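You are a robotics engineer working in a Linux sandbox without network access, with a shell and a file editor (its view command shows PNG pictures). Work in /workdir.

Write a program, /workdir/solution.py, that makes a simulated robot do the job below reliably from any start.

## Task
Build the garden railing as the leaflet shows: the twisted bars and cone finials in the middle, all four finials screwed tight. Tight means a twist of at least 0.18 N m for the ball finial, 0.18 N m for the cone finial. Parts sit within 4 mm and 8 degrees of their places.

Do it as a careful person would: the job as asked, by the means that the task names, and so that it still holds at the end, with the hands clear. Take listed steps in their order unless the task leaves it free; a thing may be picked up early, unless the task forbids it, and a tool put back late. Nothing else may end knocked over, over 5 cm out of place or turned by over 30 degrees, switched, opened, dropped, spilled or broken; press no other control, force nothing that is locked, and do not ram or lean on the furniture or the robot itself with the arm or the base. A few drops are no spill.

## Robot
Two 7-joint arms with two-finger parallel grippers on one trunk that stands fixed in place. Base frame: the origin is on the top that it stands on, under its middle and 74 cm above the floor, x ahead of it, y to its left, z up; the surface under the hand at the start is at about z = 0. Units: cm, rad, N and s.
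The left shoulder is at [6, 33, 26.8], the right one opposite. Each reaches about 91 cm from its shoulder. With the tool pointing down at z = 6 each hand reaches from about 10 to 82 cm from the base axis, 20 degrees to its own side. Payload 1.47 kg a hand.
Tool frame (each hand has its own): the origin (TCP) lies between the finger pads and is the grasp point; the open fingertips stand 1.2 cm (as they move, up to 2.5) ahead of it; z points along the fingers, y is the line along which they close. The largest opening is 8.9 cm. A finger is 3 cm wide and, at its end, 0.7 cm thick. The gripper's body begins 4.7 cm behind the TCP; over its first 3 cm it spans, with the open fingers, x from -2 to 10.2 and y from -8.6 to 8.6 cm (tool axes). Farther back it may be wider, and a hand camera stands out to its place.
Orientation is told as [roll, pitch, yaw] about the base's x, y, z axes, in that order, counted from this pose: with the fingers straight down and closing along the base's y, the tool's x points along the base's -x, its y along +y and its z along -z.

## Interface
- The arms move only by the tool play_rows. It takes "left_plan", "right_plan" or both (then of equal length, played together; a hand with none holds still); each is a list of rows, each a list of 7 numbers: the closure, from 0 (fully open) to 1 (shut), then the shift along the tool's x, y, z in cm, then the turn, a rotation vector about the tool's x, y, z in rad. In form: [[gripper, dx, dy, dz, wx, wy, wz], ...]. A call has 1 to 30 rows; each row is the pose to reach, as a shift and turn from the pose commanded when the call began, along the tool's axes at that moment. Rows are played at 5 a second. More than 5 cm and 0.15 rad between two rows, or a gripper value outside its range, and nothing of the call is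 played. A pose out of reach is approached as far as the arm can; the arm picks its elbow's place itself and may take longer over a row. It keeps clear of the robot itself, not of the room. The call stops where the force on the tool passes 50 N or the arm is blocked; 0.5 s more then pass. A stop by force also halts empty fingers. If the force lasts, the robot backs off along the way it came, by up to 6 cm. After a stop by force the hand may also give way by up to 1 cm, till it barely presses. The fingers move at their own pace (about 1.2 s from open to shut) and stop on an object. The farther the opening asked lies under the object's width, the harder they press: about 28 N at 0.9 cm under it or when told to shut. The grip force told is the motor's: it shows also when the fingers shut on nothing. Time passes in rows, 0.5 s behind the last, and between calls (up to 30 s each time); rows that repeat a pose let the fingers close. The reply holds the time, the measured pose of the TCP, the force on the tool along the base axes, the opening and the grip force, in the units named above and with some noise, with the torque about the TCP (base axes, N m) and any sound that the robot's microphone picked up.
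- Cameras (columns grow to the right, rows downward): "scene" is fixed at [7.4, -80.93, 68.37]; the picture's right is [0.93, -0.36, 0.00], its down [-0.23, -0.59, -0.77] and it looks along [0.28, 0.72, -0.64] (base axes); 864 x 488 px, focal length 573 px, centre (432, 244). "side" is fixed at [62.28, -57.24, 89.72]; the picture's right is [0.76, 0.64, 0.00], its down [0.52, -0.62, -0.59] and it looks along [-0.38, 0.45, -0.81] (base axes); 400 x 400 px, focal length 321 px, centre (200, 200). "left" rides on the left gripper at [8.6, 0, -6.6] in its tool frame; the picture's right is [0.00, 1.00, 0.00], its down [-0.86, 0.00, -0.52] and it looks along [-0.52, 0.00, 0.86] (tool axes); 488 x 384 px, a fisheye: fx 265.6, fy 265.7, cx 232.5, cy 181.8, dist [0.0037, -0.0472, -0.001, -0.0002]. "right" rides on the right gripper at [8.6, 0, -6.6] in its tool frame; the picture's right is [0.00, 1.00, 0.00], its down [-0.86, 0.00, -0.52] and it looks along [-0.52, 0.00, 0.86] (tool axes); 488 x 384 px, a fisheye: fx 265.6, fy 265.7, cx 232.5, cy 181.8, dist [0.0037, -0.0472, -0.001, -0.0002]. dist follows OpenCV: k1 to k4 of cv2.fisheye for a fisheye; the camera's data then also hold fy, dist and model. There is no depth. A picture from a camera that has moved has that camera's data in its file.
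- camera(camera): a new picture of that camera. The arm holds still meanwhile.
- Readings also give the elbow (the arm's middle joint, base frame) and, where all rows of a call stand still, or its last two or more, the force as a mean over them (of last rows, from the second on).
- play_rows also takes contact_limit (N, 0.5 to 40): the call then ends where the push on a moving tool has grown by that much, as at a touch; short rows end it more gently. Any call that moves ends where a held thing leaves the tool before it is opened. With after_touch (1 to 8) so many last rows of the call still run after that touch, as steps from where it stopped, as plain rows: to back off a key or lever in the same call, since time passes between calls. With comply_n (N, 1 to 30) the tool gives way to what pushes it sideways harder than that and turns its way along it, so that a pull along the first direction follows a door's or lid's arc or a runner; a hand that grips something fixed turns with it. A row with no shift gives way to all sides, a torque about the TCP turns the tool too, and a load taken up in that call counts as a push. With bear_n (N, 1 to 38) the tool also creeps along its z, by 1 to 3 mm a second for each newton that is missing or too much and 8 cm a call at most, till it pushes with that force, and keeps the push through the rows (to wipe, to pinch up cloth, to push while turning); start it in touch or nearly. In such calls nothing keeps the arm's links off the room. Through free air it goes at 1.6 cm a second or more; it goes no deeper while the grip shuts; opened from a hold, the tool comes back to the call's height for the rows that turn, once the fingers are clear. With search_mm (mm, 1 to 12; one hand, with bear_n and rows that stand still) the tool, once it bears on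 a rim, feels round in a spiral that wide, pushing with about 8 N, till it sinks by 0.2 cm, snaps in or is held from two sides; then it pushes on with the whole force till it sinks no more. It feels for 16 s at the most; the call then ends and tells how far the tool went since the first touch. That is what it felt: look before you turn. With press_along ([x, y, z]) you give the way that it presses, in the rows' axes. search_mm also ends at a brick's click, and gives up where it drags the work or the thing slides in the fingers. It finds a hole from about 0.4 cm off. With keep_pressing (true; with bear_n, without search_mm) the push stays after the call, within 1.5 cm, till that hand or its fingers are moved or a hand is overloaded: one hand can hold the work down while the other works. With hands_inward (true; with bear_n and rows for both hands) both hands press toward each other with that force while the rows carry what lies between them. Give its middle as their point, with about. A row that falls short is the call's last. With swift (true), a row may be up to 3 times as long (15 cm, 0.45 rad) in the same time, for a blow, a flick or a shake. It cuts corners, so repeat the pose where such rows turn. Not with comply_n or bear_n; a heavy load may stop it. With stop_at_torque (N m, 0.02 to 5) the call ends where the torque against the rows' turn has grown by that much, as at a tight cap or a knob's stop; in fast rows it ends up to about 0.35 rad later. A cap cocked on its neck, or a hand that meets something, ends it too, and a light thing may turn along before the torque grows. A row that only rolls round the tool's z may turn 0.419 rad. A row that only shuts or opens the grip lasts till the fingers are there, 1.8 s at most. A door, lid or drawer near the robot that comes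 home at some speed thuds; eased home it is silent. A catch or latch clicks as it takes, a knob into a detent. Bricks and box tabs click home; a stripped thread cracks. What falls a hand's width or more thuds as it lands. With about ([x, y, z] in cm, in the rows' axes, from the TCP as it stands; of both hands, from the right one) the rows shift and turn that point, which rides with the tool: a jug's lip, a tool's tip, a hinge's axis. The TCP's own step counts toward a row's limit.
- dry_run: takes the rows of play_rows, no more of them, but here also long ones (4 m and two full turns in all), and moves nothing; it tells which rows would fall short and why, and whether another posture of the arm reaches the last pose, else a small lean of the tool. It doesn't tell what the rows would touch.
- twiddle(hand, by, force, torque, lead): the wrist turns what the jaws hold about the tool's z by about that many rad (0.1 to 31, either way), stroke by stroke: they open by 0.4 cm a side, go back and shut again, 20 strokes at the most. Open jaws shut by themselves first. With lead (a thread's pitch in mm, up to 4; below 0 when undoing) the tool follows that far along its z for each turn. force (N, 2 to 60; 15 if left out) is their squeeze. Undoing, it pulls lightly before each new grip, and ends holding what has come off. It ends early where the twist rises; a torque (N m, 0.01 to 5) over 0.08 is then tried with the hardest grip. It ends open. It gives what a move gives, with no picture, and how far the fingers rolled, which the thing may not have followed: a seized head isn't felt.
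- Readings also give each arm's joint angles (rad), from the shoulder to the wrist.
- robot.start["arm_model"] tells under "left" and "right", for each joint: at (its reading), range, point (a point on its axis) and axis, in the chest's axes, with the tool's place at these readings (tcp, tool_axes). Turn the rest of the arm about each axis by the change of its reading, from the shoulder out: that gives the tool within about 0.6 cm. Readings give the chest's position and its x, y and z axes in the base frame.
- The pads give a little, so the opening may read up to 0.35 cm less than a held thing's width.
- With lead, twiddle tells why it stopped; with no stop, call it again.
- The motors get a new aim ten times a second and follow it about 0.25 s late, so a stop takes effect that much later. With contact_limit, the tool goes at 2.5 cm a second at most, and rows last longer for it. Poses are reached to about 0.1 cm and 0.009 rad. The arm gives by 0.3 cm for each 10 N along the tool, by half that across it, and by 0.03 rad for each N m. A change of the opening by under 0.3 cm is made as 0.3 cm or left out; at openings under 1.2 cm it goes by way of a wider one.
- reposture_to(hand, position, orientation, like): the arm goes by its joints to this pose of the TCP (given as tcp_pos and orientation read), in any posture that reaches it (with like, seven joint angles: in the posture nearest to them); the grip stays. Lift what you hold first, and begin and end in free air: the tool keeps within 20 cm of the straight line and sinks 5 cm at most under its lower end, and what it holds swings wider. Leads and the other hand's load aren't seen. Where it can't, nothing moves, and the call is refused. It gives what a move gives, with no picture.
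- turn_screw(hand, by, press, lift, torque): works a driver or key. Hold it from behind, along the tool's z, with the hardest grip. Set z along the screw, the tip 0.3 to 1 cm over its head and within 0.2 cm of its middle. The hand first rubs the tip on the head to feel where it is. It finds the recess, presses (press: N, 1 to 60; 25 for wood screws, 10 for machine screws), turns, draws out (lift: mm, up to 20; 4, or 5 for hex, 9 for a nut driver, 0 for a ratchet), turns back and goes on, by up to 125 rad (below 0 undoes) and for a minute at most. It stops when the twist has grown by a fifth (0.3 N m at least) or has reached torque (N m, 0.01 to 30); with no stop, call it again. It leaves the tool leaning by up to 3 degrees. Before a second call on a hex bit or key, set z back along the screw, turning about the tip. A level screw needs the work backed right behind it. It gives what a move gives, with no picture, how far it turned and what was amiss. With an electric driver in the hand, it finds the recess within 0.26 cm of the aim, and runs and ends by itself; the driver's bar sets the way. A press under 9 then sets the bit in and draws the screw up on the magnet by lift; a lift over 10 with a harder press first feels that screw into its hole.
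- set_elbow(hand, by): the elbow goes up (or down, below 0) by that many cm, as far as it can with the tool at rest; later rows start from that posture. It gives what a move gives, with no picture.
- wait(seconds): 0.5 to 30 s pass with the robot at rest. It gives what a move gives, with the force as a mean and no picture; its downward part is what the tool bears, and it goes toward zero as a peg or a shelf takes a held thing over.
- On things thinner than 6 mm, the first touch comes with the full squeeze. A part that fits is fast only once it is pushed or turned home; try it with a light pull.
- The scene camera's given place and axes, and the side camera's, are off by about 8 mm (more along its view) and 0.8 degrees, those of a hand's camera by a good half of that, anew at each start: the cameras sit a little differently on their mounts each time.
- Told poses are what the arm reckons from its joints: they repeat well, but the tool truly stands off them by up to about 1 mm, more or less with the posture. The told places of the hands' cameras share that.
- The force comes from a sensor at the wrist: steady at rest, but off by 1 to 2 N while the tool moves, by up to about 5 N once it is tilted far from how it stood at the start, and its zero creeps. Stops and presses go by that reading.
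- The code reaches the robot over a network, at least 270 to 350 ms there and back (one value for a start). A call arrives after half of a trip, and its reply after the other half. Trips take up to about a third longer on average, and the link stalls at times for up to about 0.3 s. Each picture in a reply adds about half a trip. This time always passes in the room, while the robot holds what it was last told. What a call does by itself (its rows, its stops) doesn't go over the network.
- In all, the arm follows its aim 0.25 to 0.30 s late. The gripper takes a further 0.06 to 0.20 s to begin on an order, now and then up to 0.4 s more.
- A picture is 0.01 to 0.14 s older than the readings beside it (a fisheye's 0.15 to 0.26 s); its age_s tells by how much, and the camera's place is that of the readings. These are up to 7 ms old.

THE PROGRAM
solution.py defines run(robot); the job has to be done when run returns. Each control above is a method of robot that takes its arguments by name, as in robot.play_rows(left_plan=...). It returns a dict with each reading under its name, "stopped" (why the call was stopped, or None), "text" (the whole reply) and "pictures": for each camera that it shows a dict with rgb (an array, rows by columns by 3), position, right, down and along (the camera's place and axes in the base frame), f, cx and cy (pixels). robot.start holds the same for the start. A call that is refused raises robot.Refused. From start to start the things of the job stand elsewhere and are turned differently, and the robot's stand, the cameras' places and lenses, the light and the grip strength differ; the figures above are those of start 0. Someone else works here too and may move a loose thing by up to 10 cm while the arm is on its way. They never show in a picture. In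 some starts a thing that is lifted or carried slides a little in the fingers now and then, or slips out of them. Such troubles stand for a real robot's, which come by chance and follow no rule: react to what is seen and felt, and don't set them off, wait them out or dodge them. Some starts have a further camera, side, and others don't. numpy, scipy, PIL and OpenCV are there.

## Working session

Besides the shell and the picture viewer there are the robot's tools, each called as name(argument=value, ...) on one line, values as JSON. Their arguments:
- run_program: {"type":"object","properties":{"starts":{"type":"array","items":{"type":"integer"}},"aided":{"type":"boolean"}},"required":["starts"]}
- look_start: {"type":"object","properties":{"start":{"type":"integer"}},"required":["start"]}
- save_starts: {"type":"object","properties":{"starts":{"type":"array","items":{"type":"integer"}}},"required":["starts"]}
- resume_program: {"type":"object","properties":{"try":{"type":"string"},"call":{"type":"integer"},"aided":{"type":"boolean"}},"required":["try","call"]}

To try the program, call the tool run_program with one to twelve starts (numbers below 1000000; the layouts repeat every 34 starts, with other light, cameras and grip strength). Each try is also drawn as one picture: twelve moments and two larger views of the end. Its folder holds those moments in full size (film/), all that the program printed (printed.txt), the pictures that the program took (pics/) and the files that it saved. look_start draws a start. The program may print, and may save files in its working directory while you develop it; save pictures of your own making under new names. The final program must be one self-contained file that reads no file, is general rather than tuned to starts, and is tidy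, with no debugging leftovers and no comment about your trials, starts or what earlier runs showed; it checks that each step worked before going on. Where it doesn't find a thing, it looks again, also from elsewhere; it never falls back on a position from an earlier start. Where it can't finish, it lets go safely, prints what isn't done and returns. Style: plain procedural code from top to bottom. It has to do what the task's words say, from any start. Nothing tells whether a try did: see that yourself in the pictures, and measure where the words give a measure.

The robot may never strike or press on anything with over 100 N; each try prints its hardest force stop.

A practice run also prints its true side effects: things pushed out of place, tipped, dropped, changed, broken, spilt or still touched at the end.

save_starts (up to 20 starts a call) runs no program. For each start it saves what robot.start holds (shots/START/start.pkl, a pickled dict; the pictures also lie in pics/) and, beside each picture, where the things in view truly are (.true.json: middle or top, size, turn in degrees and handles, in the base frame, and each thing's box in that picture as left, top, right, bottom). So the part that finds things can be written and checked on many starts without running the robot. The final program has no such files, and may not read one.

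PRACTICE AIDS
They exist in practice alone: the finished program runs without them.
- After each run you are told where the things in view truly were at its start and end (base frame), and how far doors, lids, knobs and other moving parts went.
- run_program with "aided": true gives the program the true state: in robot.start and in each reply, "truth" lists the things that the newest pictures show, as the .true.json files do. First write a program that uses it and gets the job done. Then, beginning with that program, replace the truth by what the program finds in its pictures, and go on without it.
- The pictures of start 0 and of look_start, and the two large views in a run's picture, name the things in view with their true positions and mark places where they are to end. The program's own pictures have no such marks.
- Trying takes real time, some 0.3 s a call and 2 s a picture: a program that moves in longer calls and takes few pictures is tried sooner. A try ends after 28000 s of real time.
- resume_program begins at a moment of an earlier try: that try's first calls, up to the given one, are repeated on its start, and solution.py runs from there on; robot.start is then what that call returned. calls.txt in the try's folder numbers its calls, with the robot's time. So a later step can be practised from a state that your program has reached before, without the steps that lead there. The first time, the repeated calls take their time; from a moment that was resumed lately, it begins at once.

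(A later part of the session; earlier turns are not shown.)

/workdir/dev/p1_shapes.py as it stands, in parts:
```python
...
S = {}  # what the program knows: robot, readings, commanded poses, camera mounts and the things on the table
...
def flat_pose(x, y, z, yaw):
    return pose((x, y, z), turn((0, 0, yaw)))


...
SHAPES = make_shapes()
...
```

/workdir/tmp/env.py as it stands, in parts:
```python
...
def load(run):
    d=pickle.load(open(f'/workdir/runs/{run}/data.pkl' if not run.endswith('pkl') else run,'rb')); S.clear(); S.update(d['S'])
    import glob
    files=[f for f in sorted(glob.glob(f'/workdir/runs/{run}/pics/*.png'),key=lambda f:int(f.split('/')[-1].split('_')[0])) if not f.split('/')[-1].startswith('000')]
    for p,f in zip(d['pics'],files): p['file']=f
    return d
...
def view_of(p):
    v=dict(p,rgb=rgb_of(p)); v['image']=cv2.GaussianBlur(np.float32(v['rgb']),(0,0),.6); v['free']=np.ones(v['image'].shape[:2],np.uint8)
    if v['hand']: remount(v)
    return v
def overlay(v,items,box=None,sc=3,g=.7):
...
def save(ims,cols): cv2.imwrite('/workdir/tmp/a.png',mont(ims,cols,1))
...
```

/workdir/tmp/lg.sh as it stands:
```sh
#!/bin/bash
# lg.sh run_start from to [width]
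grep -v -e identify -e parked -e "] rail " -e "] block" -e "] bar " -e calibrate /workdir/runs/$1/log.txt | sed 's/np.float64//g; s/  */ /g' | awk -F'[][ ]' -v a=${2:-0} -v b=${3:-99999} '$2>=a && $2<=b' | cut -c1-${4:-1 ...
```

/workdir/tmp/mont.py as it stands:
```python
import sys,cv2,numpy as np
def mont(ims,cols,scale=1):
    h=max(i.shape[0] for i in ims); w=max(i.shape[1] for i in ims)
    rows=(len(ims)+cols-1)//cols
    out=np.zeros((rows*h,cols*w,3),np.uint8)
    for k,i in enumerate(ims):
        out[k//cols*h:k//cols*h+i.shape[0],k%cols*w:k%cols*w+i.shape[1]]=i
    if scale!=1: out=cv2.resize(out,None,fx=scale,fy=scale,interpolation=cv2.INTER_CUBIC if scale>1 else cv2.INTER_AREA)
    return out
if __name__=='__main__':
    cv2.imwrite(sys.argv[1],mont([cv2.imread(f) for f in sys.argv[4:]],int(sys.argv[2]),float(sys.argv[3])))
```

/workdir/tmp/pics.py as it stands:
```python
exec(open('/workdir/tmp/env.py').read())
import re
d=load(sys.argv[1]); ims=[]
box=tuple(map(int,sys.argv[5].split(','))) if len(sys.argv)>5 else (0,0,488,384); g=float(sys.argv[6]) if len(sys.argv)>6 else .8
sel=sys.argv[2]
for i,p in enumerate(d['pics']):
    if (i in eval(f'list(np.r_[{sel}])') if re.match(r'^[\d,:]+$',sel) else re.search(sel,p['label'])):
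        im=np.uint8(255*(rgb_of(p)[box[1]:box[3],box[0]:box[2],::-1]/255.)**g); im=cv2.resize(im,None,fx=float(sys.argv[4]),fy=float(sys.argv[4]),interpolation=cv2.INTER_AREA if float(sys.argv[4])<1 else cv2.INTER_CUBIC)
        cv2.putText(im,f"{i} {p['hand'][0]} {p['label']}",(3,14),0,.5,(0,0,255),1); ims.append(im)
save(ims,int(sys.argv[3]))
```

run_program(starts=[170,175,176,180,187,192,195,201], aided=true)

```text
start 170: the program ran to its end; ended at 957 s after 512 calls; force stops 0; side effects: none; picture: runs/016_start170/film.png
truly, at the start (base frame, cm): foot rail middle [28.2, 1.2, 2.3], turned -176.0 degrees; plain bar middle [41.8, 36.2, 10.3], turned -91.0 degrees; copper knuckle middle [11.6, -16.2, 1.5], turned 59.0 degrees; twisted bar middle [41.9, 41.2, 10.3], turned -91.0 degrees; copper knuckle middle [22.9, -14.6, 1.5], turned 48.0 degrees; twisted bar middle [41.7, 31.2, 10.3], turned -91.0 degrees; copper knuckle middle [25.4, -43.0, 1.5], turned -121.0 degrees; plain bar middle [41.6, 26.2, 10.3], turned -91.0 degrees; copper knuckle middle [17.1, -10.9, 1.5], turned 127.0 degrees; straight rail middle [38.4, -28.4, 1.6], turned -91.0 degrees; scrolled rail middle [50.2, -27.6, 1.6], turned 77.0 degrees; ball finial middle [41.1, 14.2, 1.2], turned 62.0 degrees; cone finial middle [32.8, 38.0, 1.2], turned -18.0 degrees; cone finial middle [16.7, 23.8, 1.2], turned 96.0 degrees; ball finial middle [26.9, 43.5, 1.2], turned -36.0 degrees; rail rest middle [41.6, -28.5, 0.6], turned -91.0 degrees
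truly, at the end (base frame, cm): foot rail middle [27.8, -1.7, 2.3], turned -165.0 degrees; plain bar middle [39.4, 1.5, 10.7], turned -75.0 degrees; copper knuckle middle [31.6, -0.6, 17.0], turned -136.0 degrees; twisted bar middle [23.9, -2.8, 10.7], turned 105.0 degrees; copper knuckle middle [16.2, -4.8, 17.0], turned -88.0 degrees; twisted bar middle [31.7, -0.6, 10.7], turned 105.0 degrees; copper knuckle middle [39.4, 1.5, 17.0], turned 105.0 degrees; plain bar middle [16.2, -4.8, 10.7], turned -75.0 degrees; copper knuckle middle [23.9, -2.8, 17.0], turned 54.0 degrees; straight rail middle [27.9, -1.7, 15.1], turned 15.0 degrees; scrolled rail middle [29.7, 4.8, 1.8], turned -154.0 degrees; ball finial middle [41.1, 14.4, 1.2], turned 64.0 degrees; cone finial middle [32.8, 38.0, 1.2], turned -18.0 degrees; cone finial middle [16.7, 23.8, 1.2], turned 96.0 degrees; ball finial middle [26.9, 43.5, 1.2], turned -36.0 degrees
the railing is not where it was; looking again
the part has left the fingers; looking again
Stopped: neither hand can bring a scrolled rail to its place. Not done: scrolled rail, cone finial, cone finial, ball finial, ball finial.
real time 872 cpu 61 MB 220

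start 175: the program ran to its end; ended at 1463 s after 688 calls; force stops 0; side effects: none; picture: runs/016_start175/film.png
truly, at the start (base frame, cm): foot rail middle [28.5, -7.0, 2.3], turned -90.0 degrees; plain bar middle [38.2, 24.8, 10.3], turned -77.0 degrees; copper knuckle middle [43.3, -6.5, 1.5], turned -146.0 degrees; twisted bar middle [37.0, 29.7, 10.3], turned -77.0 degrees; copper knuckle middle [17.0, -10.7, 1.5], turned 176.0 degrees; twisted bar middle [39.3, 20.0, 10.3], turned -77.0 degrees; copper knuckle middle [17.7, -44.5, 1.5], turned -172.0 degrees; plain bar middle [40.5, 15.1, 10.3], turned -77.0 degrees; copper knuckle middle [8.4, -23.1, 1.5], turned -121.0 degrees; straight rail middle [43.7, -27.6, 1.6], turned -79.0 degrees; scrolled rail middle [52.5, -12.5, 1.6], turned 91.0 degrees; ball finial middle [11.0, 17.4, 1.2], turned 167.0 degrees; cone finial middle [33.1, 37.4, 1.2], turned 76.0 degrees; cone finial middle [22.3, 13.9, 1.2], turned 118.0 degrees; ball finial middle [17.2, 25.6, 2.0], turned -127.0 degrees; bar block middle [38.8, 22.4, 2.0], turned -77.0 degrees
truly, at the end (base frame, cm): foot rail middle [28.5, -7.0, 2.3], turned -90.0 degrees; plain bar middle [28.5, 5.0, 10.7], turned 180.0 degrees; copper knuckle middle [28.6, -19.1, 17.0], turned -56.0 degrees; twisted bar middle [28.5, -3.0, 10.7], turned 0.0 degrees; copper knuckle middle [28.5, -11.1, 17.0], turned -52.0 degrees; twisted bar middle [28.5, -11.0, 10.7], turned -1.0 degrees; copper knuckle middle [73.2, -65.4, 1.3], turned -33.0 degrees; plain bar middle [28.5, -19.0, 10.7], turned 90.0 degrees; copper knuckle middle [8.4, -23.1, 1.5], turned -121.0 degrees; straight rail middle [28.5, -7.0, 15.1], turned -90.0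 degrees; scrolled rail middle [52.5, -12.5, 1.6], turned 91.0 degrees; ball finial middle [11.0, 17.4, 1.2], turned 167.0 degrees; cone finial middle [33.1, 37.4, 1.2], turned 76.0 degrees; cone finial middle [22.3, 13.9, 1.2], turned 118.0 degrees; ball finial middle [17.2, 25.6, 2.0], turned -127.0 degrees
the part has left the fingers; looking again
the part has left the fingers; looking again
the part has left the fingers; looking again
the part has left the fingers; looking again
Stopped: dev limit. Not done: knuckle, knuckle, scrolled rail, cone finial, cone finial, ball finial, ball finial.
real time 1385 cpu 279 MB 272

start 176: the program ran to its end; ended at 945 s after 499 calls; force stops 1, the hardest at 50 N; side effects: none; picture: runs/016_start176/film.png
truly, at the start (base frame, cm): foot rail middle [28.5, -17.0, 2.3], turned -90.0 degrees; plain bar middle [42.0, 3.5, 10.3], turned -81.0 degrees; copper knuckle middle [14.2, -15.6, 1.5], turned 166.0 degrees; twisted bar middle [41.3, 8.4, 10.3], turned -81.0 degrees; copper knuckle middle [15.9, -51.8, 1.5], turned -156.0 degrees; twisted bar middle [42.8, -1.5, 10.3], turned -81.0 degrees; copper knuckle middle [33.8, -38.3, 1.5], turned -55.0 degrees; plain bar middle [43.6, -6.4, 10.3], turned -81.0 degrees; copper knuckle middle [16.5, -38.8, 1.5], turned 83.0 degrees; straight rail middle [39.5, -42.1, 1.6], turned -86.0 degrees; scrolled rail middle [48.3, -31.2, 2.0], turned 97.0 degrees; ball finial middle [28.4, 11.2, 2.0], turned -79.0 degrees; cone finial middle [13.2, 23.4, 1.2], turned -26.0 degrees; cone finial middle [14.0, 0.6, 1.2], turned -5.0 degrees; ball finial middle [25.4, 5.6, 1.2], turned 148.0 degrees; rail rest middle [42.6, -41.9, 0.6], turned -86.0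 degrees
truly, at the end (base frame, cm): foot rail middle [28.5, -17.0, 2.3], turned -90.0 degrees; plain bar middle [28.5, -5.0, 10.7], turned 180.0 degrees; copper knuckle middle [28.5, -13.0, 17.0], turned -158.0 degrees; twisted bar middle [28.5, -13.0, 10.7], turned 0.0 degrees; copper knuckle middle [28.5, -20.9, 17.0], turned -3.0 degrees; twisted bar middle [28.5, -21.0, 10.7], turned 0.0 degrees; copper knuckle middle [28.4, -29.0, 17.0], turned -51.0 degrees; plain bar middle [28.5, -29.0, 10.7], turned 0.0 degrees; copper knuckle middle [28.5, -5.1, 17.0], turned -147.0 degrees; straight rail middle [28.4, -17.0, 15.1], turned -90.0 degrees; scrolled rail middle [31.7, -21.0, 1.8], turned -90.0 degrees; ball finial middle [28.4, 11.2, 2.0], turned -79.0 degrees; cone finial middle [13.2, 23.4, 1.2], turned -26.0 degrees; cone finial middle [14.0, 0.6, 1.2], turned -5.0 degrees; ball finial middle [25.4, 5.6, 1.2], turned 148.0 degrees
the scrolled rail is not where it was; looking again
the scrolled rail is not where it was; looking again
the part has left the fingers; looking again
Stopped: neither hand can bring a scrolled rail to its place. Not done: scrolled rail, cone finial, cone finial, ball finial, ball finial.
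real time 848 cpu 76 MB 219

start 180: the program ran to its end; ended at 1627 s after 840 calls; force stops 0; side effects: none; picture: runs/016_start180/film.png
truly, at the start (base frame, cm): foot rail middle [23.5, -2.0, 2.3], turned -90.0 degrees; plain bar middle [38.4, 28.9, 10.3], turned -58.0 degrees; copper knuckle middle [9.5, -23.5, 1.5], turned -20.0 degrees; twisted bar middle [35.8, 33.2, 10.3], turned -58.0 degrees; copper knuckle middle [28.4, -27.9, 1.5], turned 72.0 degrees; twisted bar middle [41.1, 24.7, 10.3], turned -58.0 degrees; copper knuckle middle [26.4, -53.5, 1.5], turned 49.0 degrees; plain bar middle [43.7, 20.4, 10.3], turned -58.0 degrees; copper knuckle middle [21.4, -42.3, 1.5], turned -47.0 degrees; straight rail middle [36.0, -25.8, 1.6], turned -80.0 degrees; scrolled rail middle [46.7, -26.8, 1.6], turned 93.0 degrees; ball finial middle [21.3, 20.4, 1.2], turned -25.0 degrees; cone finial middle [16.8, 33.8, 1.2], turned 180.0 degrees; cone finial middle [5.6, 11.0, 1.2], turned 156.0 degrees; ball finial middle [25.6, 28.9, 1.2], turned 18.0 degrees; rail rest middle [39.1, -25.2, 0.6], turned -80.0 degrees
truly, at the end (base frame, cm): foot rail middle [23.5, -2.0, 2.3], turned -90.0 degrees; plain bar middle [23.5, 10.0, 10.7], turned 180.0 degrees; copper knuckle middle [9.5, -23.5, 1.5], turned -20.0 degrees; twisted bar middle [23.5, -6.0, 10.7], turned 180.0 degrees; copper knuckle middle [23.5, -14.0, 17.0], turned 43.0 degrees; twisted bar middle [23.5, 2.0, 10.7], turned 180.0 degrees; copper knuckle middle [23.5, -8.5, 17.0], turned -134.0 degrees; plain bar middle [23.5, -14.0, 10.7], turned 90.0 degrees; copper knuckle middle [21.4, -42.3, 1.5], turned -47.0 degrees; straight rail middle [23.5, -1.9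, 15.1], turned -90.0 degrees; scrolled rail middle [46.7, -26.8, 1.6], turned 93.0 degrees; ball finial middle [21.3, 20.4, 1.2], turned -25.0 degrees; cone finial middle [16.8, 33.8, 1.2], turned 180.0 degrees; cone finial middle [5.6, 11.0, 1.2], turned 156.0 degrees; ball finial middle [25.6, 28.9, 1.2], turned 18.0 degrees
the part has left the fingers; looking again
The knuckle does not show in its seat; looking for it on the table.
the knuckle is not where it was; looking again
the knuckle is not where it was; looking again
the knuckle is not where it was; looking again
Stopped: dev limit. Not done: knuckle, knuckle, knuckle, scrolled rail, cone finial, cone finial, ball finial, ball finial.
real time 1421 cpu 124 MB 220

start 187: the program ran to its end; ended at 288 s after 131 calls; force stops 0; side effects: none; picture: runs/016_start187/film.png
truly, at the start (base frame, cm): foot rail middle [42.0, 15.7, 2.3], turned -171.0 degrees; plain bar middle [75.2, -15.9, 10.3], turned 167.0 degrees; copper knuckle middle [36.6, -20.6, 1.5], turned 91.0 degrees; twisted bar middle [80.1, -17.0, 10.3], turned 167.0 degrees; copper knuckle middle [6.7, -13.7, 1.5], turned 164.0 degrees; twisted bar middle [70.4, -14.7, 10.3], turned 167.0 degrees; copper knuckle middle [18.4, 7.5, 1.5], turned -84.0 degrees; plain bar middle [65.5, -13.6, 10.3], turned 167.0 degrees; copper knuckle middle [8.9, 0.6, 1.5], turned -150.0 degrees; straight rail middle [24.0, -8.2, 1.6], turned 171.0 degrees; scrolled rail middle [6.7, 16.6, 1.6], turned 18.0 degrees; ball finial middle [51.5, -9.6, 1.2], turned -162.0 degrees; cone finial middle [75.2, 14.8, 2.8], turned -169.0 degrees; cone finial middle [57.2, -1.5, 1.2], turned 144.0 degrees; ball finial middle [75.0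, 3.5, 2.0], turned -171.0 degrees; railing leaflet middle [41.5, -36.6, 13.3], turned -180.0 degrees
truly, at the end (base frame, cm): foot rail middle [42.0, 15.7, 2.3], turned -171.0 degrees; plain bar middle [75.2, -15.9, 10.3], turned 167.0 degrees; copper knuckle middle [36.6, -20.6, 1.5], turned 91.0 degrees; twisted bar middle [48.7, 20.4, 2.8], turned 151.0 degrees; copper knuckle middle [6.7, -13.7, 1.5], turned 164.0 degrees; twisted bar middle [38.1, 15.0, 10.7], turned -81.0 degrees; copper knuckle middle [18.4, 7.5, 1.5], turned -84.0 degrees; plain bar middle [65.5, -13.6, 10.3], turned 167.0 degrees; copper knuckle middle [8.9, 0.6, 1.5], turned -150.0 degrees; straight rail middle [24.0, -8.2, 1.6], turned 171.0 degrees; scrolled rail middle [6.7, 16.6, 1.6], turned 18.0 degrees; ball finial middle [51.5, -9.6, 1.2], turned -162.0 degrees; cone finial middle [75.2, 14.8, 2.8], turned -169.0 degrees; cone finial middle [57.2, -1.5, 1.2], turned 144.0 degrees; ball finial middle [75.0, 3.5, 2.0], turned -171.0 degrees
the part has left the fingers; looking again
Stopped: neither hand can bring a twisted bar to its place. Not done: twisted bar, plain bar, plain bar, straight rail, knuckle, knuckle, knuckle, knuckle, scrolled rail, cone finial, cone finial, ball finial, ball finial.
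real time 293 cpu 31 MB 219

start 192: the program ran to its end; ended at 2635 s after 1160 calls; force stops 0; side effects: none; picture: runs/016_start192/film.png
truly, at the start (base frame, cm): foot rail middle [25.6, -18.3, 2.3], turned -95.0 degrees; plain bar middle [38.5, 20.3, 10.3], turned -79.0 degrees; copper knuckle middle [24.7, -38.9, 1.5], turned 10.0 degrees; twisted bar middle [37.6, 25.3, 10.3], turned -79.0 degrees; copper knuckle middle [2.7, -22.2, 1.5], turned 35.0 degrees; twisted bar middle [39.5, 15.4, 10.3], turned -79.0 degrees; copper knuckle middle [33.0, -47.9, 1.5], turned -95.0 degrees; plain bar middle [40.4, 10.5, 10.3], turned -79.0 degrees; copper knuckle middle [20.9, -52.7, 1.5], turned 57.0 degrees; straight rail middle [38.9, -42.1, 1.6], turned -92.0 degrees; scrolled rail middle [50.4, -30.8, 1.6], turned -89.0 degrees; ball finial middle [14.1, 8.3, 2.0], turned -78.0 degrees; cone finial middle [16.1, 22.8, 1.2], turned -68.0 degrees; cone finial middle [25.3, 5.0, 1.2], turned 142.0 degrees; ball finial middle [14.9, 16.1, 1.2], turned -52.0 degrees; rail rest middle [42.1, -42.2, 0.6], turned -92.0 degrees
truly, at the end (base frame, cm): foot rail middle [25.6, -18.3, 2.3], turned -95.0 degrees; plain bar middle [26.6, -6.3, 10.7], turned -6.0 degrees; copper knuckle middle [25.9, -14.3, 17.0], turned 156.0 degrees; twisted bar middle [25.2, -22.3, 10.7], turned -7.0 degrees; copper knuckle middle [26.6, -6.3, 17.0], turned -30.0 degrees; twisted bar middle [25.9, -14.3, 10.7], turned -7.0 degrees; copper knuckle middle [24.5, -30.3, 17.0], turned 50.0 degrees; plain bar middle [24.5, -30.3, 10.7], turned 82.0 degrees; copper knuckle middle [25.2, -22.3, 17.0], turned -127.0 degrees; straight rail middle [25.6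, -18.3, 15.1], turned 85.0 degrees; scrolled rail middle [25.6, -18.3, 20.1], turned -95.0 degrees; ball finial middle [25.2, -22.3, 21.3], turned 101.0 degrees; cone finial middle [16.1, 22.8, 1.2], turned -68.0 degrees; cone finial middle [25.9, -14.3, 22.0], turned -89.0 degrees; ball finial middle [24.5, -30.3, 21.3], turned 67.0 degrees
the plain bar does not go in; looking again
Stopped: the ball finial does not get tight. Not done: ball finial, ball finial.
real time 2431 cpu 114 MB 215

start 195: the program ran to its end; ended at 1983 s after 1056 calls; force stops 0; side effects: none; picture: runs/016_start195/film.png
truly, at the start (base frame, cm): foot rail middle [26.6, 24.1, 2.3], turned -87.0 degrees; plain bar middle [47.2, 49.9, 10.3], turned -76.0 degrees; copper knuckle middle [4.0, 7.8, 1.5], turned -122.0 degrees; twisted bar middle [46.0, 54.8, 10.3], turned -76.0 degrees; copper knuckle middle [23.3, -16.7, 1.5], turned -135.0 degrees; twisted bar middle [48.4, 45.1, 10.3], turned -76.0 degrees; copper knuckle middle [31.8, -16.2, 1.5], turned 96.0 degrees; plain bar middle [49.6, 40.2, 10.3], turned -76.0 degrees; copper knuckle middle [13.3, 2.0, 1.5], turned -26.0 degrees; straight rail middle [39.8, 5.6, 1.6], turned -90.0 degrees; scrolled rail middle [50.4, 11.6, 2.0], turned -77.0 degrees; ball finial middle [11.8, 48.9, 2.0], turned -94.0 degrees; cone finial middle [32.7, 53.7, 2.8], turned -73.0 degrees; cone finial middle [27.5, 49.1, 2.8], turned -73.0 degrees; ball finial middle [22.6, 49.0, 2.0], turned -93.0 degrees; rail rest middle [43.0, 5.6, 0.6], turned -90.0 degrees
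truly, at the end (base frame, cm): foot rail middle [26.6, 24.1, 2.3], turned -87.0 degrees; plain bar middle [49.4, 40.9, 4.6], turned 140.0 degrees; copper knuckle middle [4.0, 7.8, 1.5], turned -122.0 degrees; twisted bar middle [26.8, 20.1, 10.7], turned -177.0 degrees; copper knuckle middle [23.3, -16.7, 1.5], turned -135.0 degrees; twisted bar middle [26.4, 28.1, 10.7], turned -177.0 degrees; copper knuckle middle [31.8, -16.2, 1.5], turned 96.0 degrees; plain bar middle [27.3, 12.1, 10.7], turned -177.0 degrees; copper knuckle middle [13.3, 2.0, 1.5], turned -26.0 degrees; straight rail middle [39.8, 5.6, 1.6], turned -90.0 degrees; scrolled rail middle [50.4, 11.6, 2.0], turned -77.0 degrees; ball finial middle [11.8, 48.9, 2.0], turned -94.0 degrees; cone finial middle [32.7, 53.7, 2.8], turned -73.0 degrees; cone finial middle [27.5, 49.1, 2.8], turned -73.0 degrees; ball finial middle [22.6, 49.0, 2.0], turned -93.0 degrees
the plain bar does not go in; looking again
the plain bar does not go in; looking again
Stopped: neither hand can bring a plain bar to its place. Not done: plain bar, straight rail, knuckle, knuckle, knuckle, knuckle, scrolled rail, cone finial, cone finial, ball finial, ball finial.
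real time 1634 cpu 44 MB 228

start 201: the program ran to its end; ended at 2537 s after 1029 calls; force stops 0; side effects: none; picture: runs/016_start201/film.png
truly, at the start (base frame, cm): foot rail middle [24.9, 8.5, 2.3], turned 4.0 degrees; plain bar middle [41.2, 32.4, 10.3], turned -79.0 degrees; copper knuckle middle [10.6, -17.0, 1.5], turned 113.0 degrees; twisted bar middle [40.2, 37.3, 10.3], turned -79.0 degrees; copper knuckle middle [12.5, -5.8, 1.5], turned -26.0 degrees; twisted bar middle [42.2, 27.5, 10.3], turned -79.0 degrees; copper knuckle middle [53.0, -23.6, 1.5], turned 113.0 degrees; plain bar middle [43.2, 22.6, 10.3], turned -79.0 degrees; copper knuckle middle [26.4, -40.5, 1.5], turned 111.0 degrees; straight rail middle [26.8, -17.9, 1.6], turned -112.0 degrees; scrolled rail middle [32.8, -20.3, 2.8], turned -112.0 degrees; ball finial middle [10.9, 23.8, 1.2], turned -111.0 degrees; cone finial middle [18.4, 39.6, 1.2], turned 164.0 degrees; cone finial middle [27.7, 25.7, 1.2], turned 5.0 degrees; ball finial middle [17.5, 32.5, 2.0], turned -78.0 degrees; railing leaflet middle [59.7, 2.9, 13.3], turned -87.0 degrees
truly, at the end (base frame, cm): foot rail middle [24.9, 8.5, 2.3], turned 4.0 degrees; plain bar middle [13.0, 7.6, 10.7], turned 92.0 degrees; copper knuckle middle [36.9, 9.5, 17.0], turned -94.0 degrees; twisted bar middle [28.9, 8.8, 10.7], turned -88.0 degrees; copper knuckle middle [20.9, 8.2, 17.0], turned -141.0 degrees; twisted bar middle [20.9, 8.2, 10.7], turned -88.0 degrees; copper knuckle middle [13.0, 7.6, 17.0], turned 27.0 degrees; plain bar middle [36.9, 9.4, 10.7], turned -88.0 degrees; copper knuckle middle [28.9, 8.8, 17.0], turned 82.0 degrees; straight rail middle [25.0, 8.5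, 15.1], turned -176.0 degrees; scrolled rail middle [25.0, 8.5, 20.1], turned 4.0 degrees; ball finial middle [36.9, 9.4, 21.3], turned -23.0 degrees; cone finial middle [20.9, 8.2, 22.0], turned 130.0 degrees; cone finial middle [28.9, 8.8, 22.0], turned 130.0 degrees; ball finial middle [13.0, 7.6, 21.3], turned 148.0 degrees
the knuckle is not where it was; looking again
the ball finial has left the fingers; looking again
the part has left the fingers; looking again
The railing is built and all four finials are tight.
real time 2592 cpu 187 MB 228
```

```bash
cd /workdir; tmp/lg.sh 016_start170 730 960 200
```

```text
[733 p72] refit scrolled [-0.061 0.015 0.147] 0.05 0.69 1
[737 p73] refit scrolled [0.226 0.288 0.596] 0.05 0.58 1
[737 p73] TRUE scrolled rail [50.2, -27.6, 1.6] [0.0, 3.2] 77.0 0
[742 p73] bad grip [50.2, -27.2, 3.43] [0.04, 0.031, -1.803] F [-0.1, 1.0, 0.1] gap 0.0
[747 p73] PLAN scrolled 0.0 right 6.5 0 False [ 50.372 -27.108 0.588]
[754 p74] refit scrolled [-0.252 -0.484 0.007] 0.07 0.56 1
[758 p75] refit scrolled [ 0.101 -0.429 0.4 ] 0.01 0.55 1
[758 p75] TRUE scrolled rail [50.2, -27.6, 1.6] [0.0, 3.2] 77.0 0
[763 p75] bad grip [50.32, -28.08, 3.23] [0.006, -0.01, 1.339] F [1.3, 0.8, 2.3] gap 0.0
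[768 p75] PLAN scrolled 0.0 right 2.4 0 False [ 50.221 -28.021 0.995]
[779 p76] refit scrolled [-0.027 0.198 -0.037] 0.09 0.61 1
[782 p77] refit scrolled [-0.139 -0.197 -0.405] 0.08 0.56 1
[782 p77] TRUE scrolled rail [50.2, -27.6, 1.6] [0.0, 3.2] 77.0 0
[788 p77] grip [50.05, -28.18, 2.71] [-0.004, 0.077, -1.801] F [0.0, 1.0, 0.4] gap 2.41
[801 p79] held scrolled [-0.312 -0.122 0.388 0.001 0.007 0.008] 0.36
[801 p79] held scrolled [-0.067 -0.047 0. 0. -0.011 0.007] 0.36
[801 p79] railing [0.021 0.063] 0.44
[801 p79] pin [-0.015 0.113] 0.53
[801 p79] pin [-0. 0.] 0.0
[805 p79] TRUE scrolled rail [27.3, 1.3, 22.2] [19.1, 25.4] -176.0 6
[805 p79] in 1.17 [28.03, 1.49, 23.53] [-0.004, 0.012, 0.077] F [0.2, 0.8, -4.6] gap 2.41
[812 p81] held scrolled [ 0.138 0.131 -0.621 -0. -0.043 -0.004] 0.37
[812 p81] railing [0.018 0.046] 0.12
[812 p81] railing [ 5.724 -3.642] 0.09
[812 p81] ASTRAY the railing is not where it was
[828 p81] MOVE [50.05, -28.21, 3.39] [-0.005, 0.084, -1.798] F [-0.2, 1.3, -3.7] gap 2.41
[828 p81] landed 0.68 [50.05, -28.21, 3.39] [-0.005, 0.084, -1.798] F [-0.2, 1.3, -3.7] gap 2.41
[867 p89] railing [-0.636 -0.49 ] 0.29
[867 p89] railing [-0.553 -2.856] 0.82
[867 p89] stock lea[65.8 3.1 0. ] foo[27.8 -1.6 0. ] res[ 38.4 -28.4 0. ] blo[41.7 33.9 0. ] scr[ 50.2 -27.3 -0.2] bal[27.9 45.3 1.2]L con[33.6 40.6 1.7]L bal[39.4 15.1 1.2]L con[14. 23.6 1.7]L
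[867 p89] PLAN scrolled 0.0 left 5.2 0.8 False [ 50.245 -27.275 -0.183]
[878 p90] refit scrolled [ 0.117 -0.082 0.246] 0.05 0.72 1
[882 p91] refit scrolled [0.247 0.614 0.683] 0.05 0.55 1
[882 p91] TRUE scrolled rail [50.3, -27.4, 1.6] [0.0, 3.2] 77.0 0
[883 p91] MOVE [50.7, -26.51, 6.05] [-0.054, -0.201, -1.787] F [0.0, -1.0, 0.0] gap 5.04 left hand out of reach, approached as far as the arm can: row 1 (row 1: the arm is stretched; short by 0.5 cm a
[883 p91] bad grip [50.7, -26.51, 6.05] [-0.054, -0.201, -1.787] F [0.0, -1.0, 0.0] gap 5.04 left hand out of reach, approached as far as the arm can: row 1 (row 1: the arm is stretched; short by 0.5 
[887 p91] PLAN scrolled 0.0 right 2.0 0 False [ 50.609 -26.743 0.746]
[900 p92] refit scrolled [-0.045 -0. 0.581] 0.08 0.58 1
[903 p93] refit scrolled [ 0.005 -0.053 -0.347] 0.08 0.62 1
[903 p93] TRUE scrolled rail [50.3, -27.4, 1.6] [0.0, 3.2] 77.0 0
[909 p93] grip [50.39, -26.81, 3.0] [0.058, 0.058, -1.803] F [-1.6, 1.1, 0.2] gap 2.41
[916 p93] MOVE [29.43, 1.95, 27.53] [-0.004, -0.003, 0.26] F [-0.3, 0.9, 0.4] gap 0.0 heard: thud stopped in row 1 (right hand): the held thing left the tool; the commanded pose is now the measured on
[916 p93] ASTRAY the part has left the fingers
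[949 p101] railing [-0.001 -0.012] 0.7
[949 p101] stock lea[65.8 3.1 0. ] foo[27.8 -1.6 0. ] res[ 38.4 -28.4 0. ] blo[41.7 33.9 0. ] scr[ 0.4 73.7 1. ] bal[27.9 45.3 1.2]L con[33.5 40.5 1.7]L bal[39.4 15.2 1.2]L con[14. 23.6 1.7]L
```

View /workdir/runs/016_start170/film.png

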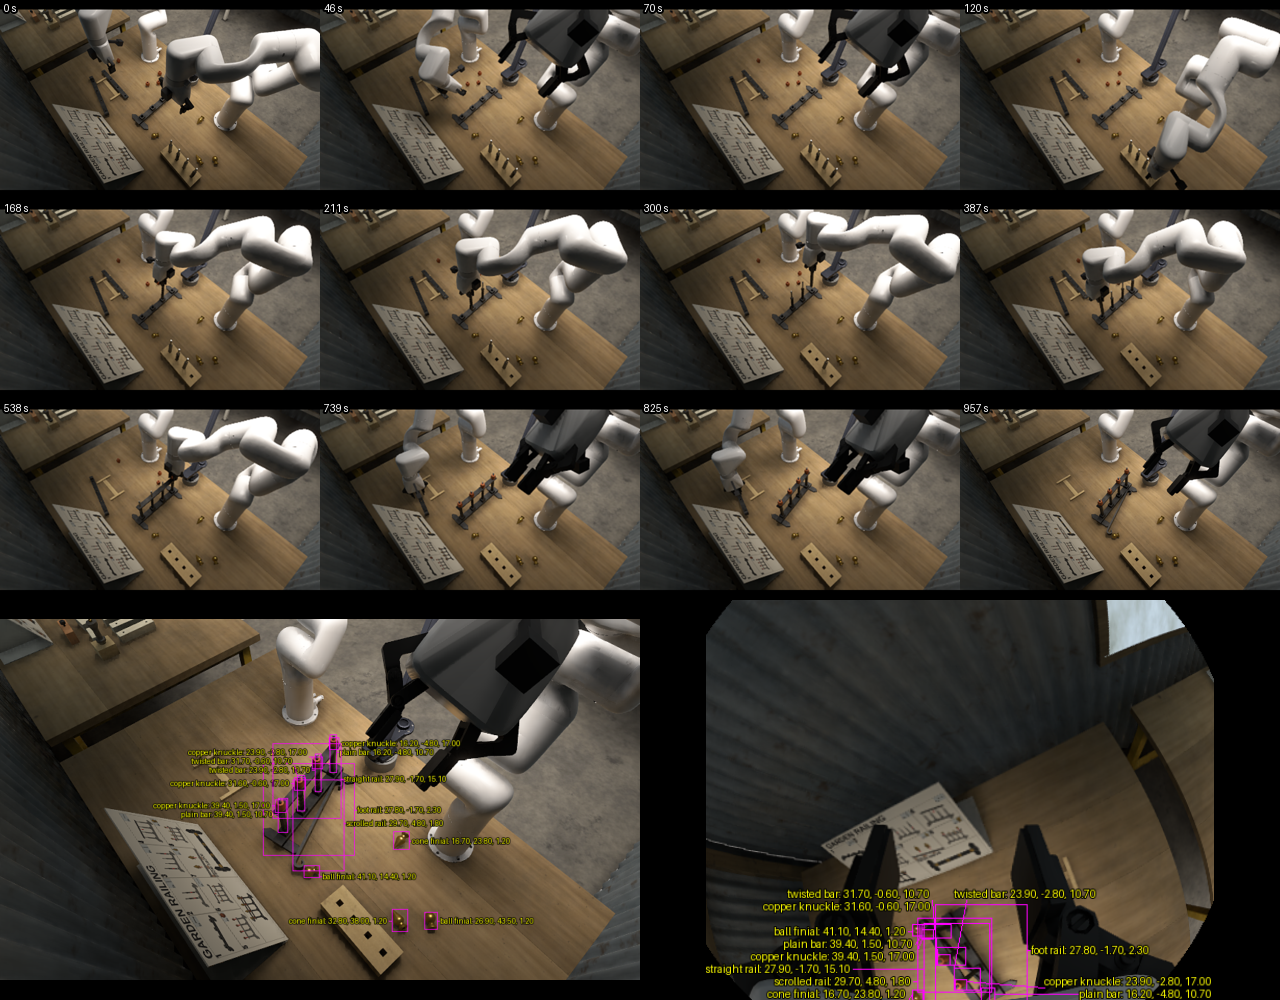

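```bash
cd /workdir; cat > tmp/t16.py <<'E'
exec(open('/workdir/tmp/env.py').read())
d=load('016_start170'); ims=[]
true=flat_pose(50.2,-27.6,0,np.radians(77))
for i in (71,72,74,76):
    p=d['pics'][i]; S['mount'][p['hand']]=p['mount']; v=view_of(p)
    ims.append(overlay(v,[(SHAPES['scrolled'],true)],sc=1.3,g=.5) if False else overlay(v,[(SHAPES['scrolled'],true)],(100,0,400,384),2,.5))
save(ims,2)
E
python tmp/t16.py
```

```text
(no output)
```

View /workdir/tmp/a.png

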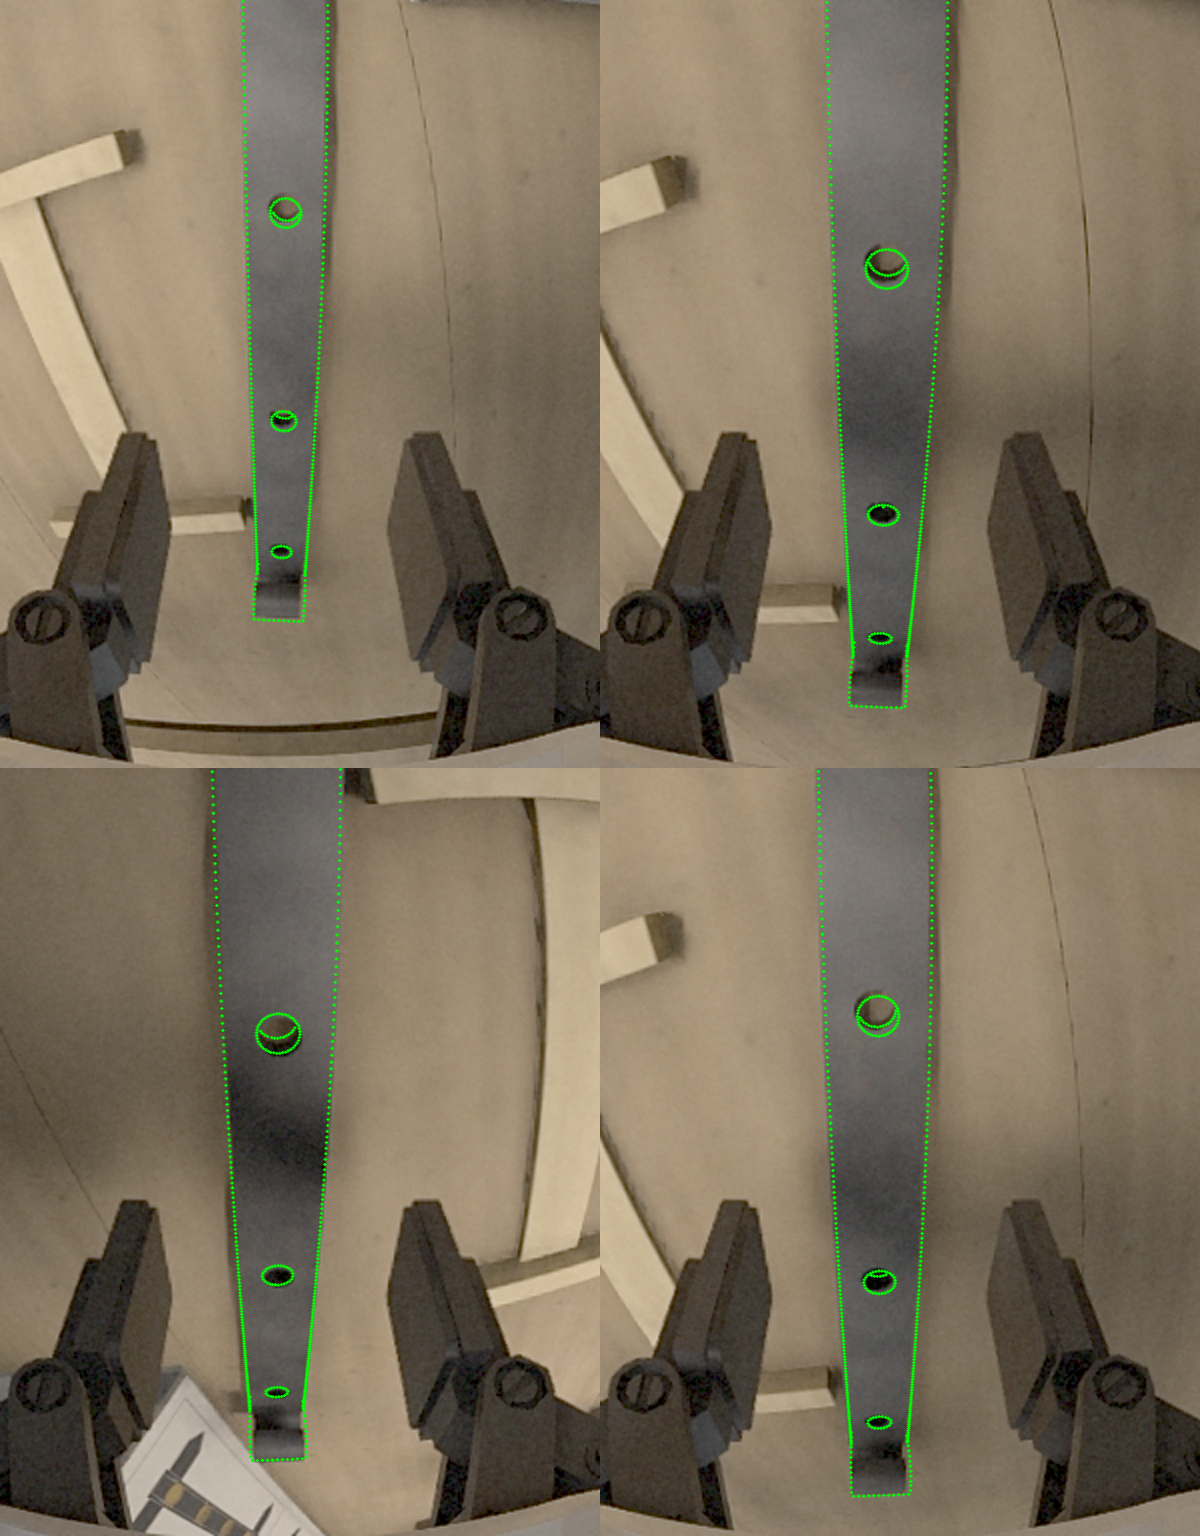

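```bash
cd /workdir; python tmp/pics.py 016_start170 77,78,79,80 2 1.5 0,0,488,384 .55; python - <<'E'
import pickle
d=pickle.load(open('/workdir/runs/016_start170/data.pkl','rb'))
for l in d['log']:
    if 786<l.get('clock',0)<815: print(l['clock'],l['call'],l['right_tcp_pos'],l['right_orientation'],l['right_contact_force'],l['right_wrist_torque'],l['right_finger_gap'],l['stopped'] and l['stopped'][:50])
E
```

```text
787.7 play_rows [50.05, -28.18, 2.71] [-0.004, 0.077, -1.801] [0.0, 1.0, 0.4] [-0.04, 0.02, 0.12] 2.41 None
789.9 play_rows [50.01, -28.21, 8.24] [-0.003, 0.075, -1.803] [-0.1, 1.4, -4.8] [-0.25, 0.0, 0.02] 2.41 None
792.0 play_rows [50.0, -28.2, 28.03] [-0.003, 0.075, -1.801] [0.0, 1.0, -4.9] [-0.19, 0.03, 0.02] 2.41 None
794.1 reposture_to [30.22, 4.38, 28.04] [0.002, 0.0, 0.077] [0.1, 0.9, -5.0] [-0.14, 0.01, 0.01] 2.41 None
795.3 play_rows [30.28, 4.35, 23.73] [0.002, 0.0, 0.077] [0.0, 0.8, -4.8] [-0.12, -0.02, 0.02] 2.41 None
796.7 play_rows [30.28, 4.33, 23.68] [0.002, 0.0, 0.077] [-0.1, 0.7, -4.8] [-0.11, -0.02, 0.02] 2.41 None
798.0 wait [30.28, 4.33, 23.68] [0.002, 0.0, 0.077] [0.0, 0.8, -4.9] [-0.11, -0.02, 0.02] 2.41 None
799.9 play_rows [30.75, -1.4, 23.79] [0.01, 0.0, 0.051] [-1.3, 7.3, -4.8] [0.04, 0.06, -0.88] 2.81 None
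801.2 wait [30.76, -1.4, 23.8] [0.011, 0.0, 0.052] [0.3, 7.4, -4.4] [0.04, 0.05, -0.89] 2.81 None
803.4 play_rows [28.13, 1.38, 23.77] [-0.004, 0.012, 0.078] [-0.1, 0.6, -5.0] [-0.08, -0.05, 0.02] 2.41 None
805.1 play_rows [28.03, 1.49, 23.53] [-0.004, 0.012, 0.077] [0.2, 0.8, -4.6] [-0.13, 0.01, 0.02] 2.41 stopped in row 3 (right hand): the force on the to
806.1 play_rows [28.12, 1.4, 23.61] [-0.004, 0.012, 0.077] [0.0, 0.9, -4.7] [-0.14, -0.02, 0.02] 2.41 None
807.4 play_rows [30.47, 4.45, 23.62] [-0.004, 0.012, 0.077] [0.0, 0.9, -4.8] [-0.13, -0.04, 0.02] 2.41 None
808.8 wait [30.44, 4.43, 23.64] [-0.004, 0.011, 0.077] [0.0, 0.9, -4.7] [-0.15, -0.02, 0.02] 2.41 None
810.6 play_rows [30.9, -1.33, 23.75] [0.019, 0.009, 0.07] [-0.4, 6.9, -5.1] [0.04, 0.0, -0.4] 2.45 None
812.0 wait [30.89, -1.32, 23.73] [0.017, 0.011, 0.07] [-0.8, 6.5, -4.5] [0.01, 0.06, -0.38] 2.45 None
814.8 play_rows [30.94, -1.57, 27.97] [0.003, 0.01, 0.079] [-0.1, 1.0, -4.9] [-0.15, -0.04, 0.01] 2.41 None
```

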